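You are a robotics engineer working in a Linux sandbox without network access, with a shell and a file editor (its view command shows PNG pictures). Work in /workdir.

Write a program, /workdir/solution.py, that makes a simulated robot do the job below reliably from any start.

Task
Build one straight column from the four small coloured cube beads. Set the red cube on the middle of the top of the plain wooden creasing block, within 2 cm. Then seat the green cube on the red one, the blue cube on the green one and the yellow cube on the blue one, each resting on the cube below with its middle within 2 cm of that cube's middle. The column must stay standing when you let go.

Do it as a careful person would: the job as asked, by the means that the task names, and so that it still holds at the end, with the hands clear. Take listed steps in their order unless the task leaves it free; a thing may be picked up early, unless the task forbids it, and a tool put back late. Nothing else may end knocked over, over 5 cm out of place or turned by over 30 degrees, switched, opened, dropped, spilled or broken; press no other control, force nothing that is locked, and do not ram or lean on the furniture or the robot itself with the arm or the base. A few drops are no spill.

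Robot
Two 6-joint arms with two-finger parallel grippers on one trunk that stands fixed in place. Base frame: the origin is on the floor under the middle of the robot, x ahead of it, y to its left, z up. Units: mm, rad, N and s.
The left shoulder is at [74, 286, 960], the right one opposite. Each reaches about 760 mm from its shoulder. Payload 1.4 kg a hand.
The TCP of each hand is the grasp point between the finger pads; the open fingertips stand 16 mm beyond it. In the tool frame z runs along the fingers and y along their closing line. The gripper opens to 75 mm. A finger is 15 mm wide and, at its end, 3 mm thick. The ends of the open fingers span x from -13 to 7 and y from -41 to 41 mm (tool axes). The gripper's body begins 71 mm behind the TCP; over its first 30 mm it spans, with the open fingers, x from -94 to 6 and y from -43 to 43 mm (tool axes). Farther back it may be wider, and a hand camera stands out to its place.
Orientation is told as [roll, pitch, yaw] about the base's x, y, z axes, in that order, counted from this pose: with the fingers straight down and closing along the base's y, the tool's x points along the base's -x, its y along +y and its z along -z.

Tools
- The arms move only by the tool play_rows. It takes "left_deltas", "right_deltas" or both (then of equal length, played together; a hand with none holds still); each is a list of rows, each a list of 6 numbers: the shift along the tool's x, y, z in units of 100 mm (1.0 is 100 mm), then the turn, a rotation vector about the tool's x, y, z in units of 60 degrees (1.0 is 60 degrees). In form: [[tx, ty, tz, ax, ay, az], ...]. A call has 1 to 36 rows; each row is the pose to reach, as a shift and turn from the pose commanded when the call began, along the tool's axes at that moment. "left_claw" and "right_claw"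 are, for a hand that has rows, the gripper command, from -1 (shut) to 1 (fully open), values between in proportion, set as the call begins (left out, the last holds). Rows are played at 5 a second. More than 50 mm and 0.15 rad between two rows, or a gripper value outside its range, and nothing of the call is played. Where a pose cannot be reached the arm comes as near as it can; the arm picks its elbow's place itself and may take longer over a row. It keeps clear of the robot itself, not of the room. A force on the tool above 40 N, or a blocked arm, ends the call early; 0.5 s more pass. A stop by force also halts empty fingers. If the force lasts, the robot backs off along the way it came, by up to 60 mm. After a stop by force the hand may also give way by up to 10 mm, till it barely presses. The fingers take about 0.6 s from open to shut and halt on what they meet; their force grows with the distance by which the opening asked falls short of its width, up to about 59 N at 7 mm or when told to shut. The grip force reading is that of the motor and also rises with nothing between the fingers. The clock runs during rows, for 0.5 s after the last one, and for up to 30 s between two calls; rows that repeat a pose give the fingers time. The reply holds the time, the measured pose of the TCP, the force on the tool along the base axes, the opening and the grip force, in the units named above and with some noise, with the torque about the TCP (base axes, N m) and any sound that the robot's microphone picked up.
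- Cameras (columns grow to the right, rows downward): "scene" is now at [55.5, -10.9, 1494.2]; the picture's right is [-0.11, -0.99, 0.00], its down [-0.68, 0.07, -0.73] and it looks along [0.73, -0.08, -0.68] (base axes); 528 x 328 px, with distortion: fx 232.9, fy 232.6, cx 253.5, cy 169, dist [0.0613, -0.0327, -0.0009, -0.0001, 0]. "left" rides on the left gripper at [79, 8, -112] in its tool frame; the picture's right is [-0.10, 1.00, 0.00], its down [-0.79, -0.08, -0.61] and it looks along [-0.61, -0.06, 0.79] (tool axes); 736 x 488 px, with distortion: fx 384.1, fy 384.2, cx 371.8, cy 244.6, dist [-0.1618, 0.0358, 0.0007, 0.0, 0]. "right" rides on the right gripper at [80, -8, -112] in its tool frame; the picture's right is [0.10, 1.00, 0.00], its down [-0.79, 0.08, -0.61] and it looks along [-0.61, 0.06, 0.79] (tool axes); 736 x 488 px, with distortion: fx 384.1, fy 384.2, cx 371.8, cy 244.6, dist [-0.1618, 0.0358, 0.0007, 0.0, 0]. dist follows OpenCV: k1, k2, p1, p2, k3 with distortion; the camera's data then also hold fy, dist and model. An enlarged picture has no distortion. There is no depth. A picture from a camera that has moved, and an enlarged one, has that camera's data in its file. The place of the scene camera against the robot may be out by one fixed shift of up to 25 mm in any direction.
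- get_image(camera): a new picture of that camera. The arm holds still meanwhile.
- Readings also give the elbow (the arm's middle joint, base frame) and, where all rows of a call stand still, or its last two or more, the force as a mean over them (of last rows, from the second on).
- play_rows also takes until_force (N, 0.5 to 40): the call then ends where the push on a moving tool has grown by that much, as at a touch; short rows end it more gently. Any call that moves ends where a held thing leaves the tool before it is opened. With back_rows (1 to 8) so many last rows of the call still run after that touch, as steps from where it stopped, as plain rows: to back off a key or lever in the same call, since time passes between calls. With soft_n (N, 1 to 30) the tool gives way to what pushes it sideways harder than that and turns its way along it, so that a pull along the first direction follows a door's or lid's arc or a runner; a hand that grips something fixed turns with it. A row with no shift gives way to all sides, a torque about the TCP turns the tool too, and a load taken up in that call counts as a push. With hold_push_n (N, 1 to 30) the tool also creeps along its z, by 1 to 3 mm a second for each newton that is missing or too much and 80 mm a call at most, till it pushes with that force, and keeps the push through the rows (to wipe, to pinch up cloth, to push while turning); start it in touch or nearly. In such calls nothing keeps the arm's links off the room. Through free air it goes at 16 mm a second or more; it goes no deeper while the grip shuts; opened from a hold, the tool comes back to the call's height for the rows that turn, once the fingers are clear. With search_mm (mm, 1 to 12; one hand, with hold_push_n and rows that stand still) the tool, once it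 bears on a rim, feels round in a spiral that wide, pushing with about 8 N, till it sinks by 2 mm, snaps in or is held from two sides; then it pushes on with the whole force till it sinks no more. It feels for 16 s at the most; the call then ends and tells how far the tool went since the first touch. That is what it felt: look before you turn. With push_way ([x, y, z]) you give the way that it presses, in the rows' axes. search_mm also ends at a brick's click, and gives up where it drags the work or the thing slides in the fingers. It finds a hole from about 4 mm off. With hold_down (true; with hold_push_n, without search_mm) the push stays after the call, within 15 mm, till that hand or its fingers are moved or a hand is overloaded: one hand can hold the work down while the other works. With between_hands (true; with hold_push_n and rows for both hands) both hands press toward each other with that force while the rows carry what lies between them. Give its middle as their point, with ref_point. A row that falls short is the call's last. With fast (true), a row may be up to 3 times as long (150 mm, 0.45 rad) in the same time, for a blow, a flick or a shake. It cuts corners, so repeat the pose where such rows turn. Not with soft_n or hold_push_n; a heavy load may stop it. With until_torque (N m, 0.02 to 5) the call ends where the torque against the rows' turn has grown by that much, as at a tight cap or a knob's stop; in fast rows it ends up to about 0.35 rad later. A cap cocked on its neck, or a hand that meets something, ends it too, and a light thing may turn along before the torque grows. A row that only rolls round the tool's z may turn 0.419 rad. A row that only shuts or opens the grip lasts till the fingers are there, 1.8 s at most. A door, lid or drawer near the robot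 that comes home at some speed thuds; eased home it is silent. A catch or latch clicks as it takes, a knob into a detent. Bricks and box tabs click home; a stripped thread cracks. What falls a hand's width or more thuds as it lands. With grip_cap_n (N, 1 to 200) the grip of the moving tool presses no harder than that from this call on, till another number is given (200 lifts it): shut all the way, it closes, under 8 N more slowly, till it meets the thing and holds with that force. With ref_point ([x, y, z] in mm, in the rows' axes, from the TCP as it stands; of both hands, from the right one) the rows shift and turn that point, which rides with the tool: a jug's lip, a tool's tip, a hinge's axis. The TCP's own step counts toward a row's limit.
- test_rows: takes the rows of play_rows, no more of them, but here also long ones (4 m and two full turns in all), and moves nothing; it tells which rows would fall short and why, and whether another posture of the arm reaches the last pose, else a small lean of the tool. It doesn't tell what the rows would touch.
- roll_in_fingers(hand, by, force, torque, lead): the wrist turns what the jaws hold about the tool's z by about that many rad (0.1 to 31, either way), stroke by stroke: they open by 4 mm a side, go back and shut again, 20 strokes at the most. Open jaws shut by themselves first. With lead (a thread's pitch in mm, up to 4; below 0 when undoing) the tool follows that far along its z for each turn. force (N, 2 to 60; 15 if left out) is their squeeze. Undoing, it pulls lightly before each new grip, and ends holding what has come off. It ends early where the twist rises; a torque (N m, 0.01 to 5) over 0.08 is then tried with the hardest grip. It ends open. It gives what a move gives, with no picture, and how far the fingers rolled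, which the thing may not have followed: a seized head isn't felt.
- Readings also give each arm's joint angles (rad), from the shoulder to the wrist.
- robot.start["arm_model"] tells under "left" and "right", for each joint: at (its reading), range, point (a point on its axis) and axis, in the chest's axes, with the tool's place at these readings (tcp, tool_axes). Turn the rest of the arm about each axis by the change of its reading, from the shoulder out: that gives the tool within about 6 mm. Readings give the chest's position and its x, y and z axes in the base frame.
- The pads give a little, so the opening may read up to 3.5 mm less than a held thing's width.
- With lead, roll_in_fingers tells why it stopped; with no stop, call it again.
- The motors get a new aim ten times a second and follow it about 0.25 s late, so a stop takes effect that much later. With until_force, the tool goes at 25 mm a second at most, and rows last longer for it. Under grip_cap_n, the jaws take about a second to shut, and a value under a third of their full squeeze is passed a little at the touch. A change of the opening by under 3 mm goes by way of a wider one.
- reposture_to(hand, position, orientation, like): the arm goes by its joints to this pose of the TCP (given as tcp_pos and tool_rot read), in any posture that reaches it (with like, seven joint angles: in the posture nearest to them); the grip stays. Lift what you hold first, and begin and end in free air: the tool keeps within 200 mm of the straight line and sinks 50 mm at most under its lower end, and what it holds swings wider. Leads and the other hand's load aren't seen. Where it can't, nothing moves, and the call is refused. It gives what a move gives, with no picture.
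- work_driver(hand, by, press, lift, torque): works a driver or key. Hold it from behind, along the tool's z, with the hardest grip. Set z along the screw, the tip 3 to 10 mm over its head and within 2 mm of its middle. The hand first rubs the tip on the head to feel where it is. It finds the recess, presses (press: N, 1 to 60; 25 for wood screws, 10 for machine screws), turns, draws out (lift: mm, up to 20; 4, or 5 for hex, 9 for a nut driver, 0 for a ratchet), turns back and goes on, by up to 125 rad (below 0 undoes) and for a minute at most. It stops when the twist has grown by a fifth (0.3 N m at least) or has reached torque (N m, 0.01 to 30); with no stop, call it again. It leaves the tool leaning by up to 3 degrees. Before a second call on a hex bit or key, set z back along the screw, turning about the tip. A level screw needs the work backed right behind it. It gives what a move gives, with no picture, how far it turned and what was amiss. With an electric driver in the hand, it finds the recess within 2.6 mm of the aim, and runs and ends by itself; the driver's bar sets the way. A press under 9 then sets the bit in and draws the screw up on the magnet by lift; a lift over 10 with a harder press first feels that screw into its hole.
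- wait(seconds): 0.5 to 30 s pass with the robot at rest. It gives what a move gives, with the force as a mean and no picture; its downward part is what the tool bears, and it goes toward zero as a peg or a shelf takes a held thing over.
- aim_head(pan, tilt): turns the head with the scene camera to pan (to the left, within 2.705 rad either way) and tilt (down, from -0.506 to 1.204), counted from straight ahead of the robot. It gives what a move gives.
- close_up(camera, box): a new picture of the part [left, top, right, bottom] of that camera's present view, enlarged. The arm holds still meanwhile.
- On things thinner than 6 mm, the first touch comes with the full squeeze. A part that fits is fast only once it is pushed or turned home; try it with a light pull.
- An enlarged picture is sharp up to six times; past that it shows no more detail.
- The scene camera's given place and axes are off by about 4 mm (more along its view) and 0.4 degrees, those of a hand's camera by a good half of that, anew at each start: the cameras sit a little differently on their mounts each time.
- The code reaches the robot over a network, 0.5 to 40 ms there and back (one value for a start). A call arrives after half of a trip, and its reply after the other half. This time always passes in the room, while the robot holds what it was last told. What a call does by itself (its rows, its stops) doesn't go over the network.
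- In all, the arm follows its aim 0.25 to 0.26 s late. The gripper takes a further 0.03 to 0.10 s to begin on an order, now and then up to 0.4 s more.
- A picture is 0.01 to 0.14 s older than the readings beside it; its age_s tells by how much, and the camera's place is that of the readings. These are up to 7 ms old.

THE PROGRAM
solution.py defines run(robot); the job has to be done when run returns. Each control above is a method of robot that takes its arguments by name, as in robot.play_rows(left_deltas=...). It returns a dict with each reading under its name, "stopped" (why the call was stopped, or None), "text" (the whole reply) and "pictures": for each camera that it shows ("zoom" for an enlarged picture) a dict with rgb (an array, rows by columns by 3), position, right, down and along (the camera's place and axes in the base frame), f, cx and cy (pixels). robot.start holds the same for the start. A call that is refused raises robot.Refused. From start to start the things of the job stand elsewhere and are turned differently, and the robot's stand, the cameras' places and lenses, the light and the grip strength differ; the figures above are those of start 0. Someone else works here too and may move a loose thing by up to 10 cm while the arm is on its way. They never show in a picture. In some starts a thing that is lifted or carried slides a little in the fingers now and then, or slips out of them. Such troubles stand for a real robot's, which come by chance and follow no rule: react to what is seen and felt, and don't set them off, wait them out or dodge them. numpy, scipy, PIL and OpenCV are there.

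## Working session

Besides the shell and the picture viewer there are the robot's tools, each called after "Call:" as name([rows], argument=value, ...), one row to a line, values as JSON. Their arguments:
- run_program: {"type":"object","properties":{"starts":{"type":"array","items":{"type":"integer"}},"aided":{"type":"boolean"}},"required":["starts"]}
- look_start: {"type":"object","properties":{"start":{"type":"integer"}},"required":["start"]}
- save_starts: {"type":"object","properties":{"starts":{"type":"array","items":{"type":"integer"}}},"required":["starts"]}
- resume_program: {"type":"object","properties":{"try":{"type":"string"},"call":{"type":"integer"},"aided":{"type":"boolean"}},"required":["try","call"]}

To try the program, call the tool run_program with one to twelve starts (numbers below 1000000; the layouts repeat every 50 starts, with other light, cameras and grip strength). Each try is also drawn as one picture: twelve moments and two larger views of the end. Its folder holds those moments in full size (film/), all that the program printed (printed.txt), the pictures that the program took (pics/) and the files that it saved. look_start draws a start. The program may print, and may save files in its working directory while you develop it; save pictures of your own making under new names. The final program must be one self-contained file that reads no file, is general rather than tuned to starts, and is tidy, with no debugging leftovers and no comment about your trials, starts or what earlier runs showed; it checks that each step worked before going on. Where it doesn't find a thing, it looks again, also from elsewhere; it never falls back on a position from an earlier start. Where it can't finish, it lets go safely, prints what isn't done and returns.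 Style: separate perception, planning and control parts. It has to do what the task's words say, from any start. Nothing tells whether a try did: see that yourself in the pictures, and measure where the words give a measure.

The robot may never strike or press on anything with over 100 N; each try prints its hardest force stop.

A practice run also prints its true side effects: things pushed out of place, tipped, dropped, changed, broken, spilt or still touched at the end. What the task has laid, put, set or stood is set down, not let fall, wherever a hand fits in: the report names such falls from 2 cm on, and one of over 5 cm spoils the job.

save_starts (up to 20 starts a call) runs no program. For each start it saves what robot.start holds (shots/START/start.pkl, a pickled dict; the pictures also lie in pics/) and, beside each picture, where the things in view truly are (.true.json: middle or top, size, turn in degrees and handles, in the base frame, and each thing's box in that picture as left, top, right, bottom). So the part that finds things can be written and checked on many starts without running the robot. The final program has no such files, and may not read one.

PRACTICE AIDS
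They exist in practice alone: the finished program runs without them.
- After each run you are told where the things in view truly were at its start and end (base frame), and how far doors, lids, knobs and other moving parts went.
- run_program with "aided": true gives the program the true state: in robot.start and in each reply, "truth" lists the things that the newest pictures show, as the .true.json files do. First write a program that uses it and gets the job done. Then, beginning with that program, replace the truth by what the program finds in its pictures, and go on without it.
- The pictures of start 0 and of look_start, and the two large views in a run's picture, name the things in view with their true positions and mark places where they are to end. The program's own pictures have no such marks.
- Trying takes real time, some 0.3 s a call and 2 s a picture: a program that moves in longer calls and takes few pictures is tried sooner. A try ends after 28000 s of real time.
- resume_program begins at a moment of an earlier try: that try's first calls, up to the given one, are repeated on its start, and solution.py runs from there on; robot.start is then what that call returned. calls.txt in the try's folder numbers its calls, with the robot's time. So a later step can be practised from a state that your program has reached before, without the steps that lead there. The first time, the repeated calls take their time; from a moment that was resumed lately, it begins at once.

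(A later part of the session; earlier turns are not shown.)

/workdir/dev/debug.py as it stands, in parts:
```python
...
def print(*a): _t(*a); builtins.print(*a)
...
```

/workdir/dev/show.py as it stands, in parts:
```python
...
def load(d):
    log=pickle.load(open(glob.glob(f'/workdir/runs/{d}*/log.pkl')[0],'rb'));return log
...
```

```bash
cd /workdir && cat src/b_fit.py src/c_find.py
```

```text
# =========================================================================== perception

def camera_pose(picture):
    axes = np.column_stack([picture["right"], picture["down"], picture["along"]])
    return pose(Rotation.from_matrix(axes).as_matrix(), picture["position"])


def lens_matrix(picture):
    return np.array([[picture["f"], 0.0, picture["cx"]],
                     [0.0, picture.get("fy", picture["f"]), picture["cy"]],
                     [0.0, 0.0, 1.0]])


class View:
    """A picture without distortion, and the pose of the camera that took it."""

    def __init__(self, picture):
        self.camera = camera_pose(picture)
        self.focal = picture["f"]
        self.centre = np.array([picture["cx"], picture["cy"]])
        rgb = picture["rgb"]
        if np.any(picture.get("dist", 0)):
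            rgb = cv2.undistort(rgb, lens_matrix(picture), np.asarray(picture["dist"], float))
        self.rgb = rgb.astype(np.float32)
        self.size = np.array(rgb.shape[1::-1])
        self.scores = {}
        self.tones = 16.0 * np.sqrt(self.rgb)

    @property
    def eye(self):
        return self.camera[:3, 3]

    def project(self, points):
        local = carry(inverse(self.camera), points)
        return self.focal * local[..., :2] / np.maximum(local[..., 2:], 1.0) + self.centre

    def ray(self, pixels):
        flat = (np.asarray(pixels, float) - self.centre) / self.focal
        local = np.concatenate([flat, np.ones_like(flat[..., :1])], axis=-1)
        return unit(local) @ self.camera[:3, :3].T

    def at_height(self, pixels, height):
        ray = self.ray(pixels)
        return self.eye + ray * (height - self.eye[2]) / np.minimum(ray[..., 2:], -1e-3)

    def scale_at(self, point):
        """Pixels for each mm, at that point."""
        return self.focal / max((point - self.eye) @ self.camera[:3, 2], 1.0)

    def holds(self, pixels, margin=0):
        return np.all((pixels >= margin) & (pixels <= self.size - 1 - margin), axis=-1)

    def silhouette(self, solid, frame, grow=0.0):
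        """Mask of a solid at a pose, grown by so many mm."""
        mask = np.zeros(self.size[::-1], np.uint8)
        width = int(np.clip(2 * grow * self.scale_at(frame[:3, 3]), 1, 200))
        for part in solid.parts:
            pixels = np.clip(self.project(carry(frame, part)), -1e4, 1e4).astype(np.float32)
            hull = np.round(cv2.convexHull(pixels)).astype(np.int32)
            cv2.fillConvexPoly(mask, hull, 1)
            cv2.polylines(mask, [hull], True, 1, width)
        return mask > 0

    def score(self, colour):
        """An image that is above zero where the picture has that colour."""
        if not self.scores:
            self.scores = colour_scores(self.rgb)
        return self.scores[colour]


def colour_levels(rgb, blur=0.8):
    """Red over green, green over blue and the brightness of red, all as logarithms."""
    level = np.log(cv2.GaussianBlur(rgb, (0, 0), blur) + 12.0)
    return level[..., 0] - level[..., 1], level[..., 1] - level[..., 2], level[..., 0]


def colour_scores(rgb):
    """Colour classes from ratios between the channels, which shade and exposure leave alone."""
    warm, golden, bright = colour_levels(rgb)
    desk = np.minimum.reduce([warm - 0.15, 1.1 * warm - golden, golden - 0.2 * warm])
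    usual = desk > min(0.0, np.percentile(desk[::8, ::8], 95))
    tan = golden - 0.75 * warm
    yellow = golden - 2.0 * np.abs(warm) - 0.33
    return {"red": np.minimum(0.7 * warm - golden - 0.22, warm - 0.22),
            "green": np.minimum(-warm - 0.08, golden - 0.08),
            "blue": np.minimum(-golden - 0.14, 0.1 - 1.2 * golden - warm),
            "yellow": yellow,
            "wood": np.minimum.reduce([tan - np.median(tan[usual]) - 0.09, warm, golden - 0.12, 0.15 - yellow]),
            "dark": 0.3 * (np.median(bright[usual]) - bright - 0.6),
            "desk": desk}


Fit = namedtuple("Fit", "solid pose support")


def edge_samples(view, solid, frame, outline_only, spacing):
    """Points along the edges that show, their pixels, and the outward normals in the picture."""
    ends, outward = solid.edges_seen_from(carry(inverse(frame), view.eye), outline_only)
    ends = carry(frame, ends)
    span = np.diff(view.project(ends), axis=1)[:, 0]
    length = np.linalg.norm(span, axis=1)
    counts = np.minimum(np.round(length / spacing), 60).astype(int)
    edge = np.repeat(np.arange(len(ends)), counts)
    part = (np.arange(len(edge)) - np.repeat(np.cumsum(counts) - counts, counts) + 0.5) / counts[edge]
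    points = ends[edge, 0] + part[:, None] * (ends[edge, 1] - ends[edge, 0])
    pixels = view.project(points)
    normals = span[edge, ::-1] * [1, -1] / length[edge, None]
    beside = view.project(points + 0.1 * outward[edge] @ frame[:3, :3].T) - pixels
    return points, pixels, normals * np.where((beside * normals).sum(axis=1) < 0, -1, 1)[:, None]


def find_steps(image, pixels, normals, reach, spacing):
    """For each sample, the offset along its normal to the likeliest step in the image, and its strength.

    In a colour score only a fall counts as a step, in a colour picture any change.
    """
    offsets = np.arange(-np.ceil(reach) - 2, np.ceil(reach) + 3)
    beside = np.linspace(-0.4, 0.4, 3) * spacing
    grid = (pixels[:, None, None] + offsets[None, :, None, None] * normals[:, None, None]
            + beside[None, None, :, None] * (normals[:, ::-1] * [1, -1])[:, None, None])
    grid = grid.reshape(len(pixels), -1, 2).astype(np.float32)
    values = cv2.remap(image, grid, None, cv2.INTER_LINEAR, borderMode=cv2.BORDER_REPLICATE)
    profile = values.reshape(len(pixels), len(offsets), len(beside), -1).mean(axis=2)
    slope = ndimage.gaussian_filter1d(profile, 0.9, axis=1, order=1, mode="nearest")
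    strength = np.maximum(-slope[..., 0], 0) if image.ndim == 2 else np.linalg.norm(slope, axis=2)
    before, here, after = strength[:, :-2], strength[:, 1:-1], strength[:, 2:]
    peaks = np.where((here > before) & (here >= after), here, 0)
    best = (peaks * np.exp(-(offsets[1:-1] / reach) ** 2)).argmax(axis=1)
    pick = np.arange(len(pixels)), best
    bend = np.minimum(before[pick] - 2 * here[pick] + after[pick], -1e-9)
    return offsets[best + 1] + np.clip(0.5 * (before[pick] - after[pick]) / bend, -0.5, 0.5), peaks[pick]


def fit_edges(view, solid, frame, prior, spread, reaches, colour=None, hidden=None):
    """Move a pose until the solid's edges lie on steps in the picture.

    With a colour, the outline is fitted to that colour's border, else all edges to the picture.
    prior and spread (shift, then turn, along the base axes) tell what is known beforehand.
    """
    if colour:
        image, faint = np.clip(view.score(colour), -0.15, 0.15), 0.015
    else:
        image, faint = view.tones, 2.0
    spacing = np.clip(0.7 * view.scale_at(frame[:3, 3]), 3.0, 9.0)
    support = 0.0
    for reach in reaches:
        points, pixels, normals = edge_samples(view, solid, frame, bool(colour), spacing)
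        keep = view.holds(pixels, 3)
        if hidden is not None:
            keep[keep] = ~hidden[pixels[keep, 1].astype(int), pixels[keep, 0].astype(int)]
        if keep.sum() < 6:
            return Fit(solid, frame, 0.0)
        points, pixels, normals = points[keep], pixels[keep], normals[keep]
        offsets, strength = find_steps(image, pixels, normals, reach, spacing)
        trust = strength ** 2 / (strength ** 2 + faint ** 2)
        gradient = np.stack([((view.project(points + 0.01 * axis) - pixels) * normals).sum(axis=1)
                             for axis in np.eye(3)], axis=1) / 0.01
        jacobian = np.hstack([gradient, np.cross(points - frame[:3, 3], gradient)])
        drift = np.r_[prior[:3, 3] - frame[:3, 3], turn_vector(prior[:3, :3] @ frame[:3, :3].T)]
        stiffness = np.asarray(spread, float) ** -2
        noise = max(0.3 * reach, 0.8)
        step = np.zeros(6)
        for tolerance in (4 * noise, 2 * noise, noise, noise):
            weight = trust / (1 + ((offsets - jacobian @ step) / tolerance) ** 2) / (2 * noise) ** 2
            step = np.linalg.solve(jacobian.T @ (weight[:, None] * jacobian) + np.diag(stiffness),
                                   jacobian.T @ (weight * offsets) + stiffness * drift)
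        frame = pose(turn(step[3:]) @ frame[:3, :3], frame[:3, 3] + step[:3])
        support = float(np.mean(trust * np.exp(-0.5 * ((offsets - jacobian @ step) / (1.5 * noise)) ** 2)))
    return Fit(solid, frame, support)


def slide_onto_colour(view, solid, frame, colour, hidden, reach):
    """Shift a pose across the line of sight, by up to reach mm, to where that colour fills its outline."""
    shrink = 4
    inside = cv2.resize(view.silhouette(solid, frame).astype(np.float32), None, fx=1 / shrink, fy=1 / shrink)
    if inside.sum() < 4:
        return frame
    scale = view.scale_at(frame[:3, 3])
    rim = cv2.dilate(inside, np.ones((9, 9))) - inside
    evidence = np.clip(view.score(colour), -0.08, 0.08) * ~hidden
    evidence = cv2.resize(evidence.astype(np.float32), inside.shape[::-1], interpolation=cv2.INTER_AREA)
    margin = int(reach * scale / shrink) + 1
    match = cv2.matchTemplate(np.pad(evidence, margin), inside - rim, cv2.TM_CCORR)
    rows, columns = np.indices(match.shape) - margin
    match = (match - match.min()) * (1 - 0.1 * (rows ** 2 + columns ** 2) / margin ** 2)
    best = np.unravel_index(match.argmax(), match.shape)
    return shifted(frame, view.camera[:3, :2] @ [columns[best], rows[best]] * shrink / scale)


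def fit_solid(view, colour, guesses, shift, tilt, swivel, hidden):
    """The best fit from several (solid, pose) guesses, each good to about shift, tilt and swivel."""
    spread = [shift, shift, shift, tilt, tilt, swivel]

    def polish(solid, start, guess):
        fit = fit_edges(view, solid, start, guess, spread, [7, 5, 3, 2.5, 2.5], None, hidden)
        shown = view.silhouette(solid, fit.pose) & ~hidden
        coloured = (view.score(colour)[shown] > -0.03).mean() if shown.any() else 0.0
        return fit._replace(support=fit.support * min(1.0, 0.25 + 2.0 * coloured)), guess

    tries = []
    for solid, guess in guesses:
        slid = slide_onto_colour(view, solid, guess, colour, hidden, 3 * shift)
        outlined = fit_edges(view, solid, slid, guess, spread, [22, 14, 8, 5], colour, hidden).pose
        tries += [polish(solid, start, guess) for start in (guess, slid, outlined)]
    # A fit may have caught a chamfer's edge for the outline, so it is tried nearer and farther too.
    fit, guess = max(tries, key=lambda attempt: attempt[0].support)
    sight = fit.pose[:3, 3] - view.eye
    tries += [polish(fit.solid, shifted(fit.pose, part * sight), guess) for part in (-0.05, -0.025, 0.025)]
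    return max((fit for fit, _ in tries), key=lambda fit: fit.support)


def fit_fingertips(view, grip, gap):
    """Where the fingers really show, given the grip frame that the camera's data suggest."""
    fingers = fingers_solid(gap)
    spread = [4.0, 4.0, 4.0, 0.002, 0.002, 0.002]
    rough = fit_edges(view, fingers, grip, grip, spread, [50, 30, 15, 8, 5], "dark")
    hidden = np.zeros(view.size[::-1], bool)
    hidden[int(view.project(carry(rough.pose, [0, 0, -22]))[1]):] = True
    return fit_edges(view, fingers, rough.pose, grip, spread, [5, 4, 3, 2.5, 2.5], None, hidden)


def stitch(pictures, focal=900.0):
    """Join enlarged pictures of a camera at rest into one picture."""
    spans = focal * np.array([[(np.array(corner) - [p["cx"], p["cy"]]) / p["f"]
                               for corner in ((0, 0), np.array(p["rgb"].shape[1::-1]) - 1)] for p in pictures])
    low, high = spans[:, 0].min(axis=0), spans[:, 1].max(axis=0)
    size = tuple((high - low).astype(int))
    rgb = np.zeros((size[1], size[0], 3), np.uint8)
    for picture in pictures:
        k = focal / picture["f"]
        warp = np.array([[k, 0, -low[0] - k * picture["cx"]], [0, k, -low[1] - k * picture["cy"]]])
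        cv2.warpAffine(picture["rgb"], warp, size, dst=rgb, borderMode=cv2.BORDER_TRANSPARENT)
    return dict(pictures[0], rgb=rgb, f=focal, cx=-low[0], cy=-low[1])


def in_work_area(point, margin=40.0):
    low, high = WORK_AREA.min(axis=0) - margin, WORK_AREA.max(axis=0) + margin
    return bool(np.all((point[:2] > low[:2]) & (point[:2] < high[:2])))


def spot_beads(view, colour):
    """The patches that could be the bead of that colour, as (quality, pixel)."""
    count, labels, stats, centres = cv2.connectedComponentsWithStats((view.score(colour) > 0).astype(np.uint8))
    ground = ((view.score("desk") > -0.15) | (view.score("wood") > 0)) & (view.score("dark") < 0.05)
    found = []
    for index in range(1, count):
        point = view.at_height(centres[index], DESK_HEIGHT + BEAD_SIZE / 2)
        side = BEAD_SIZE * view.scale_at(point)
        fill = stats[index, 4] / (side ** 2 * np.abs(view.ray(centres[index])).sum())
        sized = 0.15 < fill < 1.8 and stats[index, 2:4].max() < 2.2 * side
        if not (sized and in_work_area(point) and view.holds(centres[index], side)):
            continue
        patch = (labels == index).astype(np.uint8)
        near, far = (cv2.dilate(patch, np.ones((int(k * side) | 1,) * 2)) > 0 for k in (0.6, 1.6))
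        contrast = view.score(colour)[patch > 0].mean() - np.median(view.score(colour)[far & ~near])
        quality = min(fill, 1 / fill) * min(contrast / 0.25, 1.0) ** 2 * ground[far & ~near].mean() ** 2
        found.append((quality, centres[index]))
    return found


def fit_on_plane(view, solid, starts, reaches):
    """The best of several fits in which the solid stays upright and at its height."""
    spread = [5.0, 5.0, 0.01, 1e-4, 1e-4, 0.2]
    return max((fit_edges(view, solid, start, start, spread, reaches) for start in starts),
               key=lambda fit: fit.support)


def settle_bead(view, pixel, height):
    """The pose of a distant bead that shows at that pixel and has its middle at that height."""
    point = view.at_height(pixel, height)
    starts = [upright(point, heading) for heading in np.radians(np.arange(0, 90, 15))]
    return fit_on_plane(view, DISTANT_BEAD, starts, [2.5, 2, 1.5]).pose


def find_block(view, cell=2.0):
    """The pose of the creasing block, or None: the best bar of wood colour, then fitted by its edges."""
    low, high = WORK_AREA.min(axis=0), WORK_AREA.max(axis=0)
    grid = np.stack(np.meshgrid(np.arange(low[0], high[0], cell), np.arange(low[1], high[1], cell),
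                                [DESK_HEIGHT + BLOCK_HEIGHT / 2], indexing="ij"), axis=-1)[:, :, 0]
    wood = cv2.remap(np.clip(view.score("wood") / 0.05, -1, 1), view.project(grid).astype(np.float32),
                     None, cv2.INTER_LINEAR)
    x, y = np.meshgrid(*[np.arange(-60, 61, cell)] * 2, indexing="ij")
    headings = np.radians(np.arange(0, 180, 10))
    answers = []
    for heading in headings:
        along, across = x * np.cos(heading) + y * np.sin(heading), y * np.cos(heading) - x * np.sin(heading)
        beyond = np.maximum(np.abs(along) - 43, np.abs(across) - 17)
        bar, rim = beyond < 0, (beyond > 4) & (beyond < 14)
        answers.append(cv2.filter2D(wood, -1, bar / bar.sum() - rim / rim.sum()))
    answers = np.array(answers)
    best, best_merit = None, 0.0
    for _ in range(3):
        k, i, j = np.unravel_index(answers.argmax(), answers.shape)
        starts = [upright(grid[i, j], headings[k] + flip) @ pose(None, [along, -3.0, BLOCK_HEIGHT / 2])
                  for flip in (0, np.pi) for along in (-4, 4)]
        fit = fit_on_plane(view, BLOCK, starts, [7, 5, 3, 2, 2])
        merit = fit.support * answers[k, i, j]
        if merit > max(best_merit, 0.5):
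            best, best_merit = fit.pose, merit
        answers[:, np.linalg.norm(grid - grid[i, j], axis=-1) < 40] = 0
    return best


def split_desk(view):
    """Masks of the bare desk top, which is smooth and of the desk's colour, and of what stands on it."""
    warm, golden, bright = colour_levels(view.rgb, 1.0)
    channels = np.dstack([warm, golden, 0.35 * bright])
    slope = np.sqrt((cv2.Sobel(channels, -1, 1, 0) ** 2 + cv2.Sobel(channels, -1, 0, 1) ** 2).sum(axis=2)) / 8
    smooth = cv2.morphologyEx((slope < 0.04).astype(np.uint8), cv2.MORPH_OPEN, np.ones((3, 3)))
    count, labels, stats, _ = cv2.connectedComponentsWithStats(smooth, connectivity=4)
    panels = [labels == index for index in range(1, count) if stats[index, 4] > 15000]
    panels = [panel for panel in panels if (view.score("desk")[panel] > 0).mean() > 0.5]
    brightest = max((np.median(bright[panel]) for panel in panels), default=0.0)
    bare, top = np.zeros_like(smooth), np.zeros_like(smooth)
    for panel in panels:
        if np.median(bright[panel]) > brightest - 0.6:
            bare[panel] = 1
            cv2.fillConvexPoly(top, cv2.convexHull(cv2.findNonZero(panel.astype(np.uint8))), 1)
    clutter = cv2.morphologyEx(1 - bare, cv2.MORPH_OPEN, cv2.getStructuringElement(cv2.MORPH_ELLIPSE, (13, 13)))
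    top = cv2.morphologyEx(top, cv2.MORPH_CLOSE, np.ones((21, 21)))
    return (top > 0) & (clutter == 0), (cv2.erode(top, np.ones((7, 7))) > 0) & (clutter > 0)


def map_desk(view, known, cell=5.0):
    """Points that fill all that may stand on the desk besides the known things, and points on bare desk.

    Seen from one place, a thing may reach as high as its outline lets it.
    """
    bare, clutter = split_desk(view)
    explained = np.zeros_like(clutter)
    for solid, frame in known:
        explained |= view.silhouette(solid, frame, grow=7.0)
    low, high = WORK_AREA.min(axis=0) - 40, WORK_AREA.max(axis=0) + 40
    grid = np.stack(np.meshgrid(np.arange(low[0], high[0], cell), np.arange(low[1], high[1], cell),
                                DESK_HEIGHT + np.arange(0, 110, cell), indexing="ij"), axis=-1)
    pixels = np.round(view.project(grid)).astype(int)
    shown = view.holds(pixels)
    column, row = np.moveaxis(np.clip(pixels, 0, view.size - 1), -1, 0)
    unknown = cv2.morphologyEx((clutter & ~explained).astype(np.uint8), cv2.MORPH_OPEN, np.ones((7, 7))) > 0
    # A thing may be wider than its foot, so the outline is widened before it is followed upward.
    widened = cv2.dilate(unknown.astype(np.uint8), np.ones((7, 7))) > 0
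    upheld = np.logical_and.accumulate(widened[row, column] & shown, axis=2)
    return grid[upheld & unknown[row, column]], grid[:, :, 0][(bare[row, column] & shown)[:, :, 0]]


def resting_height(view, pixel, block, column):
    """How high the middle of a loose bead lies: on the column, on the block or on the desk."""
    if column:
        height = column[-1][2, 3] + BEAD_SIZE
        if np.linalg.norm(view.at_height(pixel, height)[:2] - column[-1][:2, 3]) < 7.0:
            return height
    height = block[2, 3] + BEAD_SIZE / 2
    along, across, _ = np.abs(carry(inverse(block), view.at_height(pixel, height)))
    return height if along < 43.0 and across < 11.0 else DESK_HEIGHT + BEAD_SIZE / 2


def find_column(view, block, patches, built):
    """The poses of those of the built beads that still stand on the middle of the block.

    Only the top bead shows well from above; those under it count as standing unless they show elsewhere.
    """
    column = []
    for level, colour in enumerate(ORDER[:built]):
        place = stacked(block, (level + 0.5) * BEAD_SIZE)[:3, 3]
        points = [view.at_height(pixel, place[2]) for _, pixel in patches[colour]]
        near = [point for point in points if np.linalg.norm(point - place) < 13.0]
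        if near:
            column = [pose(block[:3, :3], near[0] - UP * BEAD_SIZE * below) for below in range(level, -1, -1)]
        elif any(quality > 0.5 for quality, _ in patches[colour]):
            break
    return column


def likeliest(view, patches, doubted):
    """The pixel of the best patch, or None; a place where the bead was sought in vain counts less."""
    best, best_quality = None, 0.3
    for quality, pixel in patches:
        point = view.at_height(pixel, DESK_HEIGHT + BEAD_SIZE / 2)
        quality *= 0.75 ** sum(np.linalg.norm(point[:2] - place[:2]) < 15.0 for place in doubted)
        if quality > best_quality:
            best, best_quality = pixel, quality
    return best


class Scene:
    """The block, the column on it, the loose beads and all else on the desk, from a distant view."""

    def __init__(self, view, block, built, doubted):
        self.block = block
        patches = {colour: spot_beads(view, colour) for colour in ORDER}
        self.column = find_column(view, block, patches, built)
        self.loose = {}
        for colour in ORDER[len(self.column):]:
            self.add_bead(view, colour, likeliest(view, patches[colour], doubted[colour]))
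        beads = self.column + list(self.loose.values())
        self.clutter, self.bare = map_desk(view, [(BLOCK, block)] + [(BEAD, bead) for bead in beads])

    def add_bead(self, view, colour, pixel):
        if pixel is not None:
            self.loose[colour] = settle_bead(view, pixel, resting_height(view, pixel, self.block, self.column))
        return self.loose.get(colour)

    def seat(self):
        """Where the next bead of the column belongs."""
        return stacked(self.column[-1], BEAD_SIZE) if self.column else stacked(self.block, BEAD_SIZE / 2)

    def in_the_way(self):
        """The colours of the beads that lie where the next one belongs."""
        seat = self.seat()[:3, 3]
        return [colour for colour, bead in self.loose.items() if colour != ORDER[len(self.column)]
                and np.linalg.norm(bead[:2, 3] - seat[:2]) < 28.0 and bead[2, 3] > seat[2] - BEAD_SIZE / 2]

    def obstacles(self, without, with_block=True):
        """A search tree of points on everything but the bead of that colour."""
        bodies = [(BEAD, bead) for colour, bead in self.loose.items() if colour != without]
        if with_block:
            bodies += [(BLOCK, self.block)] + [(BEAD, bead) for bead in self.column]
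        return cKDTree(np.vstack([self.clutter] + [carry(frame, solid.skin()) for solid, frame in bodies]))
```

```bash
cd /workdir && cat dev/debug.py dev/build.sh dev/mk.py dev/sum.py dev/show.py dev/ed.py dev/x2.py; ls runs
```

```text
# ---- development tracing
import pickle, time, traceback, builtins
np.set_printoptions(linewidth=200, suppress=True, precision=1)
_LOG = []
_OUT = []
def _t(*a): _OUT.append(' '.join(map(str, a)))
def print(*a): _t(*a); builtins.print(*a)
def _pic(view): return dict(rgb=view.rgb.astype(np.uint8), f=view.focal, cx=view.centre[0], cy=view.centre[1], position=view.eye, right=view.camera[:3,0], down=view.camera[:3,1], along=view.camera[:3,2])
def _wrap():
    g = globals()
    real_fit = g['fit_solid']
    def fit_solid(view, colour, guesses, shift, tilt, swivel, hidden=None):
        f = real_fit(view, colour, guesses, shift, tilt, swivel, hidden)
        gs = guesses[0][1]
        k = BEAD_LIES.index(f.solid) if f.solid in BEAD_LIES else -1
        _t(f"    fit#{len(_LOG)} {colour} k{k} sup {f.support:.2f} at {f.pose[:3,3]} d {f.pose[:3,3]-gs[:3,3]} tilt {np.degrees(f.pose[:2,2])} drot {np.degrees(turn_vector(f.pose[:3,:3]@gs[:3,:3].T))} f{view.focal:.0f}")
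        _LOG.append(dict(view=_pic(view), colour=colour, guesses=[(BEAD_LIES.index(s) if s in BEAD_LIES else -1, p) for s, p in guesses], spread=(shift, tilt, swivel), hidden=None if hidden is None else np.packbits(hidden), fit=(k, f.pose, f.support)))
        return f
    g['fit_solid'] = fit_solid
    real_play = Hand.play
    def play(self, path, gap=None, **o):
        b = self.grip; ok = None
        try:
            ok = real_play(self, path, gap, **o)
            return ok
        finally:
            _t(f"  {self.side} n{len(path)} at {self.grip[:3,3]} moved {self.grip[:3,3]-b[:3,3]} lag {self.grip[:3,3]-path[-1][:3,3]} lean {np.degrees(lean_of(self.grip)):.0f} gap {self.gap} F {_F.get(self.side)} hw {(1000*self.bands.half_width[:4]).round().astype(int)} ld {(1000*self.bands.lead[:4]).round().astype(int)} {'' if ok else 'SHORT'}")
    Hand.play = play
    real_desc = Hand.descend
    def descend(self, measure, *a, **k):
        def m():
            r, t = measure()
            _t(f"  > error {carry(inverse(t), r[:3,3])} rot {np.degrees(turn_vector(t[:3,:3].T@r[:3,:3]))}")
            return r, t
        return real_desc(self, m, *a, **k)
    Hand.descend = descend
    real_cal = Hand.calibrate
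    def calibrate(self):
        real_cal(self); _t('calibrate', self.side, self.calibrated, self.tip[:3,3]-FINGERTIP)
    Hand.calibrate = calibrate
    real_seat = Stacker.check_seat
    def check_seat(self, error):
        _t('seated', self.moving, error); return real_seat(self, error)
    Stacker.check_seat = check_seat
    real_plan = g['plan_transfer']
    def plan_transfer(arms, scene, colour, bead, seat, *a):
        p = real_plan(arms, scene, colour, bead, seat, *a)
        arm = [x for x in arms if x.side == p.side][0]; h = np.arctan2(-p.pick[0,1], p.pick[1,1])
        _t(f"plan {colour} {'direct' if seat is not None else 'fetch'} {p.side} cost {p.cost:.1f} radial {arm.distance(bead[:3,3]):.0f} lean {np.degrees(np.arccos(-p.pick[2,2])):.0f} swing {np.degrees(wrapped(h-arm.bearing(bead[:3,3]))):.0f} skew {np.degrees(wrapped(h-heading_of(bead),np.pi/2)):.0f} {a}")
        return p
    g['plan_transfer'] = plan_transfer
    real_view = Stacker.scene_view
    def scene_view(self):
        view = real_view(self)
        _LOG.append(dict(view=_pic(view), colour='scene', built=self.built))
        return view
    Stacker.scene_view = scene_view
    real_survey = Stacker.survey
    def survey(self):
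        n = len(_LOG)
        real_survey(self); s = self.scene
        _t(f'SURVEY#{n} block', s.block[:2,3], round(np.degrees(heading_of(s.block))), 'column', len(s.column), [c[:2,3] for c in s.column[-1:]], 'loose', {c: p[:3,3].round().tolist() for c, p in s.loose.items()})
    Stacker.survey = survey
    real_run = g['run']
    _F = {}
    def run(robot):
        class Spy:
            start = robot.start; Refused = robot.Refused; n = 0
            def __getattr__(self, name):
                def call(**k):
                    Spy.n += 1
                    r = getattr(robot, name)(**k)
                    for s in SIDES:
                        if s + '_contact_force' in r: _F[s] = np.round(r[s + '_contact_force'])
                    if r.get('stopped'): _t('STOPPED call', Spy.n, r['stopped'])
                    if name == 'aim_head': _t('call', Spy.n, 't', r.get('time_s'))
                    extra = [l for l in r['text'].split('\n') if 'sound' in l.lower() or 'heard' in l.lower()]
                    if extra: _t('SOUND call', Spy.n, extra)
                    return r
                return call
        try:
            real_run(Spy())
        except Exception:
            print(traceback.format_exc())
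        for e in _LOG: e['view']['rgb'] = cv2.imencode('.jpg', e['view']['rgb'], [1, 97, cv2.IMWRITE_JPEG_SAMPLING_FACTOR, cv2.IMWRITE_JPEG_SAMPLING_FACTOR_444])[1]
        pickle.dump(_LOG, open('log.pkl', 'wb'))
        open('trace.txt', 'w').write('\n'.join(_OUT) + '\n')
    g['run'] = run
_wrap()
#!/bin/bash
cd /workdir
if [ "$1" = final ]; then cat src/*.py > solution.py; else cat src/*.py dev/debug.py > solution.py; fi
python3 dev/check.py
"""mk.py START FILE...: build solution.py for resume experiments (START's pictures and model are embedded)."""
import pickle,glob,sys,numpy as np
from lib import *
s=pickle.load(open(f'/workdir/shots/{sys.argv[1]}/start.pkl','rb'))
d={'arm_model':s['arm_model'],'chest position':s['chest position'],'lens':{},'mount':{}}
for side in SIDES:
    p=s['pictures'][side];d['lens'][side]={k:(v if k!='rgb' else v.shape) for k,v in p.items()}
    T=pose(Rotation.from_euler('xyz',s[side+'_tool_rot']).as_matrix()@FINGERS_DOWN,s[side+'_tcp_pos']);d['mount'][side]=inverse(T)@camera_pose(p)
src=''.join(open(f).read() for f in sorted(glob.glob('/workdir/src/*.py')))
tail='''
import pickle
_D=pickle.loads(%r)
_inner_run=run
def run(robot):
    st=dict(robot.start); st['arm_model']=_D['arm_model']; st['chest position']=_D['chest position']; st['pictures']={}
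    for side in SIDES:
        T=pose(Rotation.from_euler('xyz',st[side+'_tool_rot']).as_matrix()@FINGERS_DOWN,st[side+'_tcp_pos'])@_D['mount'][side]
        st['pictures'][side]=dict(_D['lens'][side],rgb=np.zeros(_D['lens'][side]['rgb']),position=T[:3,3],right=T[:3,0],down=T[:3,1],along=T[:3,2])
    class R:
        start=st
        def __getattr__(self,n): return getattr(robot,n)
    _inner_run(R())
'''%pickle.dumps(d)
open('/workdir/solution.py','w').write(src+''.join(open('/workdir/dev/'+f).read() for f in sys.argv[2:])+tail)
import sys,glob,re
for d in sorted(sum((glob.glob(f'/workdir/runs/{a}*') for a in sys.argv[1:]),[])):
    try: L=open(d+'/trace.txt').read().split('\n')
    except Exception: continue
    print('==',d.split('/')[-1]);steps=0;low=[];plan='';last='';out=[];fm=0
    for l in L:
        if l.startswith('  > error'): steps+=1;last=l[10:l.index(']')+1];continue
        m=re.match(r'    fit#(\d+) (\w+) k\S+ sup (\S+)',l)
        if m:
            if float(m[3])<.7: low.append(f'#{m[1]}{m[2][0]}{m[3][1:]}')
            continue
        if l.startswith('  left') or l.startswith('  right'):
            if 'SHORT' in l: out.append('SHORT')
            if ' n7 ' in l and steps: out.append(f'pick {steps} {" ".join(last.split())}');steps=0
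            continue
        if l.startswith('plan') and 'array' in l:
            w=l.split();out.append(f"{w[1]} {w[2][0]}/{w[3][0]} c{w[5]} r{w[7]} l{w[9]} sw{w[11]} sk{w[13]} off{[round(float(x)) for x in re.findall(r'-?[0-9]+[.]?[0-9]*',l[l.index('array'):])]}")
        elif l.startswith('seated'): out.append(f'seat {steps} {" ".join(last.split())}->{" ".join(l.split()[2:])}');steps=0
        elif l.startswith('calibrate') and 'False' in l: out.append('UNCAL')
        elif l.startswith(('Looking','STOPPED','SOUND','Not','Trace')): out.append((f'({steps} steps) ' if steps else '')+'!'+l[:110]);steps=0
        elif l.startswith('SURVEY'):
            if out: print('  ',' | '.join(out),' '.join(low[:8]))
            out=[];low=[]
    if out: print('  ',' | '.join(out),' '.join(low[:8]))
from lib import *
def load(d):
    log=pickle.load(open(glob.glob(f'/workdir/runs/{d}*/log.pkl')[0],'rb'));return log
def view_of(e):
    p=dict(e['view']);p['rgb']=cv2.imdecode(p['rgb'],1);return View(p)
def solid_of(k): return BLOCK if k<0 else BEAD_LIES[k]
def hidden_of(e,v): return None if e['hidden'] is None else np.unpackbits(e['hidden'])[:v.size.prod()].reshape(v.size[::-1])>0
if __name__=='__main__':
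    log=load(sys.argv[1]);ims=[]
    for i in map(int,sys.argv[2:]):
        e=log[i];v=view_of(e)
        if e['colour']=='scene':
            B=find_block(v);im=draw(v,[(BLOCK,B)],size=(552,366)) if B is not None else draw(v,[],size=(552,366))
            ims.append(im)
            if B is not None: im=cv2.resize(cv2.getRectSubPix(v.rgb.astype(np.uint8),(138,92),tuple(map(float,v.project(B[:3,3]+[0,0,15])))),(552,366),interpolation=cv2.INTER_CUBIC)
        else:
            im=draw(v,[(solid_of(e['fit'][0]),e['fit'][1])],size=(552,366))
            cv2.putText(im,f"{i} {e['colour']} {e['fit'][2]:.2f}",(5,20),0,.6,(255,255,255),2)
        ims.append(im)
    sheet(ims,min(4,len(ims)))
def sub(path, old, new):
    p='/workdir/src/'+path;s=open(p).read()
    assert s.count(old)==1,(s.count(old),old)
    open(p,'w').write(s.replace(old,new))
def between(path, a, b, new):
    p='/workdir/src/'+path;s=open(p).read()
    assert s.count(a)==1,(s.count(a),a)
    i=s.index(a);j=s.index(b,i) if b else len(s)
    open(p,'w').write(s[:i]+new+s[j:])


def run(robot):
    np.set_printoptions(linewidth=200, suppress=True, precision=1)
    h = Hand(robot, 'right'); a = h.arm
    h.go_to_lookout(0)
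    def at(r, z, lean, b=0.1): return pose(turn(b * UP) @ leaning(np.radians(lean)), [a.pivots[0][0] + r * np.cos(b), a.pivots[0][1] + r * np.sin(b), z])
    last = {}
    real = robot.play_rows
    class R:
        def play_rows(self, **k):
            last['r'] = real(**k); return last['r']
    h.robot = R()
    def go(g, n):
        parts = np.linspace(0, 1, n + 1)[1:]
        h.play([blend(h.aim, g, p) for p in parts] + [g])
        t = [l for l in last['r']['text'].split('\n') if not l.startswith(('left', 'right', 'chest', 'head', 'time'))]
        print(f"r {a.distance(g[:3,3]):.0f} z {g[2,3]:.0f} got r {a.distance(h.grip[:3,3]):.1f} z {h.grip[2,3]:.1f} lean {np.degrees(lean_of(h.grip)):.1f} j {h.joints[1:4].round(3).tolist()} F {last['r']['right_contact_force']} t {last['r']['time_s']}", t[:2] if len(str(t)) > 60 else '')
    h.move(at(640, 850, 52)); go(at(660, 810, 52), 8)
    steps = [inverse(h.command) @ at(r, 810, 52) @ inverse(h.tip) for r in range(680, 724, 3)]
    print(robot.test_rows(right_deltas=[np.r_[s[:3, 3] / 100, turn_vector(s[:3, :3]) * 3 / np.pi].tolist() for s in steps])['text'][:900])
    for r in (680, 690, 695, 699, 702, 705, 708, 711): go(at(r, 810, 52), 4)
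    for r in (705, 699): go(at(r, 810, 52), 4)
    for z in (800, 790, 800, 810): go(at(699, z, 52), 4)
    go(at(660, 830, 52), 10)
003_start0
004_start0
005_start0
006_start0
007_start14
007_start15
007_start21
007_start22
007_start23
007_start29
007_start30
007_start33
007_start36
007_start39
007_start4
007_start9
008_start0
008_start12
008_start25
009_start39
010_start29
010_start36
010_start39
010_start4
011_start39
011_start4
012_start39
012_start4
013_start4
014_start0
014_start14
014_start22
014_start33
015_start22
016_start22
```

View /workdir/start0/pics/000_scene.png

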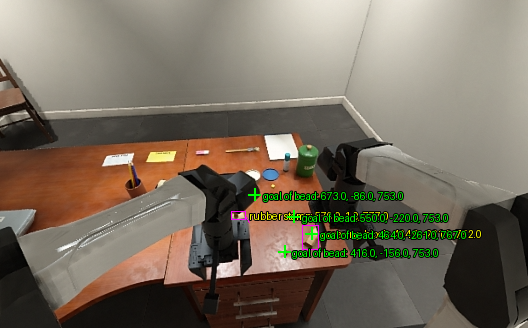

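```bash
cd /workdir && python3 dev/sum.py 014 012; ls runs/014_start22 runs/014_start22/film | head -40; cat dev/t12.py dev/lib.py; python3 -c "
import pickle,numpy as np
s=pickle.load(open('shots/0/start.pkl','rb'))
np.set_printoptions(precision=3,suppress=True)
m=s['arm_model']['right']
for k in m: print(k,np.array(m[k]))
"
```

```text
== 012_start39
   red d/r c1.5 r446 l27 sw-4 sk-0 off[1, 18, 10] | pick 6 [-0.5 -0.2 -1. ] | seat 6 [0.6 0.4 1. ]->[0.2 0.6 1.1] 
   green d/r c1.3 r429 l35 sw-39 sk-0 off[-4, 15, 11] | pick 5 [-1.4 1. -0.2] | seat 5 [-0.4 1. 0.5]->[-0.6 1.5 0.8] 
   blue d/r c0.8 r368 l31 sw-15 sk-0 off[2, 10, 11] | pick 5 [-0.6 -0.2 0.6] | seat 6 [-1.5 -0.6 0.8]->[-1.6 -0.5 1.1] 
   yellow d/r c0.7 r530 l26 sw19 sk-0 off[5, 7, 11] | pick 9 [-2. -0.5 0.3] | seat 6 [-0.7 -0.3 0.5]->[-1.2 -0.3 0.8] 
== 012_start4
   red d/r c1.8 r569 l44 sw40 sk0 off[0, -16, -4] | pick 7 [-0.8 -0.7 0.4] | seat 8 [0.5 0.5 2.7]->[0.5 3.9 0.1] 
   green d/l c0.6 r460 l26 sw3 sk-0 off[-1, -25, 8] | pick 5 [ 0.1 -0.1 0.4] | seat 9 [-0. 1.1 1.5]->[-0.1 0.8 1.6] 
   blue d/l c0.8 r508 l24 sw31 sk-0 off[-7, -31, 9] | pick 6 [ 1. 0.9 -0.3] | seat 8 [0.2 0.3 0.7]->[0. 0.3 0.1] #75b.27 #76b.61 #77b.43 #78b.43
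   yellow d/l c0.8 r568 l27 sw-31 sk-0 off[0, -25, 13] | pick 7 [-1.6 0.1 -1.7] | seat 5 [-0. 0.7 0.2]->[-0. 0.6 0.2] 
== 014_start0
   red d/r c1.4 r399 l24 sw-44 sk-0 off[-4, 15, 1] | pick 5 [-0.7 -0.2 1. ] | pick 1 [ 5.1 -2.8 30.3] | seat 4 [-1. -0.1 0.6]->[-0.8 -0.4 0.1] 
   green d/r c1.6 r660 l49 sw3 sk-0 off[-10, 8, 12] | pick 11 [ 0.3 -0.5 -0.2] | pick 1 [ 7.1 0.6 36.1] | seat 7 [-0. -0.6 1. ]->[-0.7 -0.7 0.6] 
   blue d/r c1.1 r507 l24 sw6 sk-0 off[-8, 6, 2] | pick 5 [-1.2 0.5 0.1] | pick 1 [ 4.2 3.7 33.3] | seat 4 [-0.5 -0.7 0.7]->[ 0.2 -0.4 0.4] 
   blue d/r c1.5 r408 l23 sw-36 sk-0 off[-13, 5, 2] | pick 5 [-0.1 0.3 1.1] | pick 1 [ 6.5 -4.6 32.9] | seat 5 [-0.7 -0.1 0.3]->[-0.8 -0.2 0.2] 
   SHORT | SHORT | !Looking again, as the right arm fell short of its goal. | !STOPPED call 245 stopped in row 5 (right hand): the force on the tool passed its limit at 40 N (the readings a | SHORT | !Looking again, as the right arm was stopped: stopped in row 5 (right hand): the force on the tool passed its l | !STOPPED call 246 stopped in row 4 (right hand): the force on the tool passed its limit at 40 N (the readings a | SHORT | !Looking again, as the right arm was stopped: stopped in row 4 (right hand): the force on the tool passed its l | !STOPPED call 247 stopped in row 3 (right hand): the force on the tool passed its limit at 40 N (the readings a | SHORT | !Looking again, as the right arm was stopped: stopped in row 3 (right hand): the force on the tool passed its l | !STOPPED call 248 stopped in row 3 (right hand): the force on the tool passed its limit at 40 N (the readings a | SHORT | !Looking again, as the right arm was stopped: stopped in row 3 (right hand): the force on the tool passed its l | !STOPPED call 249 stopped in row 3 (right hand): the force on the tool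 passed its limit at 40 N (the readings a | SHORT | !Looking again, as the right arm was stopped: stopped in row 3 (right hand): the force on the tool passed its l | !STOPPED call 250 stopped in row 3 (right hand): the force on the tool passed its limit at 40 N (the readings a | SHORT | !Looking again, as the right arm was stopped: stopped in row 3 (right hand): the force on the tool passed its l | !STOPPED call 251 stopped in row 3 (right hand): the force on the tool passed its limit at 40 N (the readings a | SHORT | !Looking again, as the right arm was stopped: stopped in row 3 (right hand): the force on the tool passed its l | !STOPPED call 252 stopped in row 4 (right hand): the force on the tool passed its limit at 40 N (the readings a | SHORT | !Looking again, as the right arm was stopped: stopped in row 4 (right hand): the force on the tool passed its l | !STOPPED call 253 stopped in row 3 (right hand): the force on the tool passed its limit at 40 N (the readings a | SHORT | !Looking again, as the right arm was stopped: stopped in row 3 (right hand): the force on the tool passed its l | !STOPPED call 254 stopped in row 3 (right hand): the force on the tool passed its limit at 40 N (the readings a | SHORT | !Looking again, as the right arm was stopped: stopped in row 3 (right hand): the force on the tool passed its l | !STOPPED call 255 stopped in row 3 (right hand): the force on the tool passed its limit at 40 N (the readings a | SHORT | !Looking again, as the right arm was stopped: stopped in row 3 (right hand): the force on the tool passed its l | !Not done: the column lacks yellow 
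== 014_start14
   red d/r c1.2 r593 l35 sw-32 sk-0 off[2, 10, 2] | pick 5 [ 0.1 -1.2 1. ] | pick 1 [-4.8 0.6 33.3] | seat 4 [-0.3 -0.8 0.9]->[-1.2 -0.7 0.3] 
   green d/r c5.4 r679 l51 sw7 sk-37 off[-1, 13, 1] | pick 4 [-0.2 1. -0.5] | seat 5 [-1. 0.5 0. ]->[-0.7 0.4 0. ] 
   blue d/r c1.0 r370 l21 sw45 sk0 off[2, 15, -2] | pick 1 [-3.9 -1.9 48.4] | pick 7 [-1.8 0.3 0.8] | pick 1 [-0.5 -0.6 37.9] | seat 6 [ 1.2 -0. 0. ]->[ 2.1 0. -1. ] 
   yellow d/r c1.1 r544 l31 sw34 sk0 off[1, 15, 0] | pick 8 [-1.3 -0.2 -2.4] | pick 10 [0. 1.1 7.3] | seat 4 [-0.6 0.3 0.5]->[-0.5 0.6 0.5] 
== 014_start22
   red d/r c1.2 r631 l43 sw-24 sk-0 off[-4, 13, 10] | pick 1 [ 4.9 0.7 49. ] | pick 4 [ 0.7 -0.6 0.8] | seat 26 [-1.4 0.2 0.2]->[1.8 0.5 0.3] 
   green d/r c8.8 r695 l51 sw19 sk45 off[-7, 12, 7] | pick 1 [-0.6 0.4 48.3] | pick 5 [-0.6 -0.1 31.1] | SHORT | SHORT | (8 steps) !Looking again, as the right arm fell short of its goal. | SHORT | SHORT | !Looking again, as the right arm fell short of its goal. | SHORT | SHORT | !Looking again, as the right arm fell short of its goal. | SHORT | SHORT | !Looking again, as the right arm fell short of its goal. | SHORT #78g.31
   green d/r c8.9 r695 l51 sw19 sk45 off[-7, 12, 8] | pick 1 [-0.1 -1.1 49.7] | pick 2 [-0.6 -1.1 0.9] | !Looking again, as the green bead is not in the fingers. | SHORT | SHORT | !Looking again, as the right arm fell short of its goal. | SHORT | SHORT | !Looking again, as the right arm fell short of its goal. | SHORT | SHORT | !Looking again, as the right arm fell short of its goal. | SHORT 
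   green d/r c6.7 r686 l51 sw20 sk45 off[-7, 14, 4] | pick 7 [1.2 0.1 0.3] | SHORT | seat 5 [-1.2 -0.5 0.4]->[-1.4 -0.5 0.4] 
   blue d/r c0.7 r417 l22 sw-24 sk-0 off[-2, 9, -1] | pick 1 [-0.8 -3.2 43.9] | pick 7 [ 0. -0.7 0.9] | seat 24 [-0.3 0.8 1.2]->[-0.4 0.7 1.4] 
   yellow d/r c6.3 r695 l51 sw18 sk-38 off[-7, 11, 7] | pick 5 [-1.4 0.8 -2.1] | !Looking again, as the yellow bead is not in the fingers. | SHORT | SHORT | !Looking again, as the right arm fell short of its goal. | SHORT | SHORT | !Looking again, as the right arm fell short of its goal. | SHORT | SHORT | !Looking again, as the right arm fell short of its goal. 
   yellow d/r c3.3 r678 l51 sw14 sk-23 off[-8, 12, 4] | SHORT | pick 8 [-1.8 0.4 -2.1] | seat 5 [-0.8 -0.1 -0. ]->[-1.6 -0.4 0.4] | !Not done: the column lacks  #219y.53
== 014_start33
   red d/r c0.6 r371 l23 sw3 sk-0 off[-6, -13, 0] | pick 5 [ 0. 0.4 -0.2] | seat 5 [-0.1 0.1 0.7]->[0.4 0.1 0.7] 
   green d/r c15.6 r607 l52 sw34 sk-30 off[-8, -8, 6] | (8 steps) !STOPPED call 82 stopped in row 1 (right hand): the held thing left the tool; the commanded pose is now the mea | SHORT | !Looking again, as the right arm was stopped: stopped in row 1 (right hand): the held thing left the tool; the  
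   green d/r c0.9 r473 l22 sw36 sk-0 off[-10, 0, 2] | pick 5 [-0.1 0.4 0.5] | pick 1 [ 1.7 -0.8 34. ] | seat 15 [-0.8 0.3 1.3]->[-0.1 0.5 0.8] 
   blue d/r c0.8 r366 l21 sw31 sk-0 off[-5, -9, 0] | pick 5 [-0.5 0.6 0.7] | pick 1 [-0.1 -0.6 32.3] | seat 5 [-1.5 -0.3 0.2]->[-1.6 -0.4 0.5] 
   yellow d/r c0.8 r511 l24 sw-32 sk-0 off[-11, -22, 1] | pick 6 [-0.1 0.8 0.1] | seat 10 [0.2 1.4 0.5]->[1.7 0.7 0.3] 
runs/014_start22:
calls.txt
film
film.png
log.pkl
pics
printed.txt
solution.py
trace.txt

runs/014_start22/film:
00_0s.png
01_25s.png
02_48s.png
03_77s.png
04_104s.png
05_127s.png
06_157s.png
07_197s.png
08_253s.png
09_315s.png
10_387s.png
11_446s.png
from lib import *
st=pickle.load(open('/workdir/shots/0/start.pkl','rb'))
a=Arm(st,'right');print(a.pivots.round(),a.zero)
def ik(grips):
    joints = np.tile([0.0, 0.8, 1.2, 0.6, 1.57, 0.0], (len(grips), 1))
    joints[:, 0] = [a.bearing(g[:3, 3]) for g in grips]
    for _ in range(60):
        f,J=a.forward(joints);step,err=a.joint_steps(J,f,grips)
        step *= 0.3 / np.maximum(np.abs(step).max(axis=1, keepdims=True), 0.3)
        joints=np.clip(joints+step,a.limits[0]+.0,a.limits[1]-.0)
    return joints,np.linalg.norm(err,axis=1)
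R=[620,640,660,680,690,700,710,720,740]
print('      ',R)
for lean in (44,50,56,65):
  for z in (745,790,830,880,930):
    G=np.array([pose(leaning(np.radians(lean)),[a.pivots[0][0]+r,a.pivots[0][1],z]) for r in R])
    j,e=ik(G);print(lean,z,' '.join(f"{x:5.2f}" if y<1 else '  -  ' for x,y in zip(j[:,2],e)))
import glob,pickle,sys,time
exec(''.join(open(f).read() for f in sorted(glob.glob('/workdir/src/*.py'))))
np.set_printoptions(linewidth=200,suppress=True,precision=2)
def draw(view,items,crop=None,size=None,gain=1.0):
    k=2;im=cv2.resize(np.clip(view.rgb*gain,0,255).astype(np.uint8),None,fx=k,fy=k,interpolation=cv2.INTER_CUBIC)
    for solid,T in items:
        e,o=solid.edges_seen_from(carry(inverse(T),view.eye),False)
        for a,b in (view.project(carry(T,e))+.5)*k-.5:
            cv2.line(im,tuple((a*16).astype(int)),tuple((b*16).astype(int)),(0,255,255),1,cv2.LINE_AA,4)
    if crop:
        c=np.mean([view.project(carry(T,s.points.mean(0))) for s,T in items],0)*k
        im=cv2.getRectSubPix(im,(crop*k,crop*k),(float(c[0]),float(c[1])))
    if size: im=cv2.resize(im,size,interpolation=cv2.INTER_AREA)
    return im
def sheet(ims,n,name='/workdir/dev/v.png'):
    ims=list(ims)
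    while len(ims)%n: ims.append(np.zeros_like(ims[0]))
    cv2.imwrite(name,np.vstack([np.hstack(ims[i:i+n]) for i in range(0,len(ims),n)])[:,:,::-1])
at [0.185 0.101 0.    1.787 1.245 1.562 0.185]
range [[-2.583  3.019]
 [-1.536  2.059]
 [ 0.     0.   ]
 [ 0.035  3.054]
 [-1.536  1.536]
 [ 0.035  3.107]
 [-2.059  2.059]]
point [[  60.  -300.   -40.9]
 [  79.7 -296.3    0. ]
 [  79.7 -296.3    0. ]
 [ 105.9 -291.4  262.6]
 [ 353.1 -245.1  243.1]
 [ 392.5 -237.8  169.4]
 [ 353.9 -244.7  133.8]]
axis [[ 0.     0.     1.   ]
 [-0.184  0.983  0.   ]
 [ 0.     0.     0.   ]
 [-0.184  0.983  0.   ]
 [-0.184  0.983  0.   ]
 [-0.983 -0.184 -0.008]
 [ 0.006  0.01  -1.   ]]
slides [False False False False False False False]
tcp [ 310.7 -243.4    2.6]
tool_axes [[-1.     0.    -0.006]
 [ 0.     1.     0.01 ]
 [ 0.006  0.01  -1.   ]]
```

```bash
cd /workdir && cat runs/016_start22/printed.txt | cut -c1-230 | head -50; cat > dev/t13.py <<'E'
from lib import *
import json
P=[]
for s in range(40):
    t=json.load(open(glob.glob(f'/workdir/shots/{s}/pics/*scene.true.json')[0]))
    if s==0: print(str(t)[:700])
    items=t if isinstance(t,list) else t.get('things',t)
    for it in items:
        if 'bead' in it['name'] and 'goal' not in it['name']:
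            P.append((s,*(it.get('middle') or it.get('top'))))
P=np.array(P);print(len(P))
im=np.full((800,1000,3),255,np.uint8)
for s,x,y,z in P: cv2.circle(im,(int(500-y),int(800-x)),4,(0,0,255),-1)
for y0 in (-300,300):
    for r in (600,700): cv2.circle(im,(500-y0,740),r,(255,0,0),1)
cv2.imwrite('/workdir/dev/v.png',im[:600])
E
rm -f dev/v.png; python3 dev/t13.py
```

```text
r 660 z 810 got r 657.7 z 813.2 lean 51.7 j [1.045, 1.093, 0.099] F [-6.7, -1.3, 0.8] t 14.4 
right hand would fall short: row 11, 12, 13, 14, 15 (row 11: the arm is stretched; short by 4.0 mm and 0.0 rad; no clear posture reaches the last pose from here; it does with the tool turned by [0.052, -0.524, 0.0] rad about the b
r 680 z 810 got r 680.6 z 816.6 lean 52.7 j [1.152, 0.88, 0.19] F [-8.9, -1.0, 0.9] t 16.0 
r 690 z 810 got r 689.1 z 817.1 lean 52.3 j [1.216, 0.745, 0.267] F [-9.9, -1.5, 0.9] t 17.6 
r 695 z 810 got r 694.5 z 817.4 lean 52.2 j [1.264, 0.649, 0.316] F [-9.7, -1.6, 1.0] t 19.1 
r 699 z 810 got r 699.6 z 817.6 lean 52.4 j [1.309, 0.56, 0.36] F [-9.2, -1.1, 1.0] t 20.7 
r 702 z 810 got r 702.4 z 817.8 lean 52.4 j [1.349, 0.478, 0.4] F [-9.2, -1.2, 2.0] t 22.2 
r 705 z 810 got r 706.5 z 817.5 lean 52.7 j [1.419, 0.342, 0.461] F [-6.7, -0.9, 1.3] t 23.8 
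r 708 z 810 got r 707.7 z 811.6 lean 52.7 j [1.477, 0.246, 0.499] F [0.9, -0.1, -1.2] t 25.3 
r 711 z 810 got r 704.8 z 804.9 lean 51.8 j [1.477, 0.264, 0.499] F [1.4, -1.3, -1.6] t 26.3 
r 705 z 810 got r 699.2 z 803.9 lean 51.7 j [1.346, 0.532, 0.361] F [8.5, 0.6, -0.9] t 27.8 
r 699 z 810 got r 691.0 z 798.6 lean 51.0 j [1.286, 0.665, 0.3] F [9.1, 1.2, -1.1] t 29.4 
r 699 z 800 got r 692.0 z 793.8 lean 51.5 j [1.288, 0.688, 0.267] F [7.0, 0.6, -0.3] t 30.9 
r 699 z 790 got r 696.0 z 796.5 lean 52.7 j [1.29, 0.688, 0.246] F [3.0, -0.3, 1.5] t 32.5 
r 699 z 800 got r 692.9 z 793.8 lean 51.8 j [1.288, 0.691, 0.257] F [-3.7, -0.4, -1.4] t 34.0 
r 699 z 810 got r 690.9 z 794.5 lean 51.2 j [1.285, 0.686, 0.278] F [2.1, 0.5, -2.6] t 35.6 
r 660 z 830 got r 652.4 z 819.5 lean 51.0 j [1.019, 1.11, 0.122] F [7.3, 0.7, -0.7] t 38.3 
{'time_s': 0.0, 'things': [{'name': 'bead', 'centre': [416.0, -156.0, 746.0], 'size': [12.0, 12.0, 12.0], 'yaw': -24.0, 'tilt': 0, 'foot_top_z': [740.0, 752.0]}, {'name': 'creasing block', 'centre': [464.0, -261.0, 752.0], 'size': [85.0, 34.0, 24.0], 'yaw': 138.0, 'tilt': 0, 'foot_top_z': [740.0, 764.0], 'box': [302, 225, 318, 249]}, {'name': 'bead', 'centre': [673.0, -86.0, 746.0], 'size': [12.0, 12.0, 12.0], 'yaw': -69.0, 'tilt': 0, 'foot_top_z': [740.0, 752.0]}, {'name': 'bead', 'centre': [550.0, -220.0, 746.0], 'size': [12.0, 12.0, 12.0], 'yaw': 102.0, 'tilt': 0, 'foot_top_z': [740.0, 752.0]}, {'name': 'bead', 'centre': [715.0, -163.0, 746.0], 'size': [12.0, 12.0, 12.0], 'yaw': -126.0, 'Traceback (most recent call last):
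  File "/workdir/dev/t13.py", line 10, in <module>
    P.append((s,*(it.get('middle') or it.get('top'))))
             ^^^^^^^^^^^^^^^^^^^^^^^^^^^^^^^^^^^^^^^^
TypeError: Value after * must be an iterable, not NoneType
```

```bash
cd /workdir && sed -i "s/(it.get('middle') or it.get('top'))/it['centre']/" dev/t13.py && rm -f dev/v.png && python3 dev/t13.py | tail -1
```

```text
155
```

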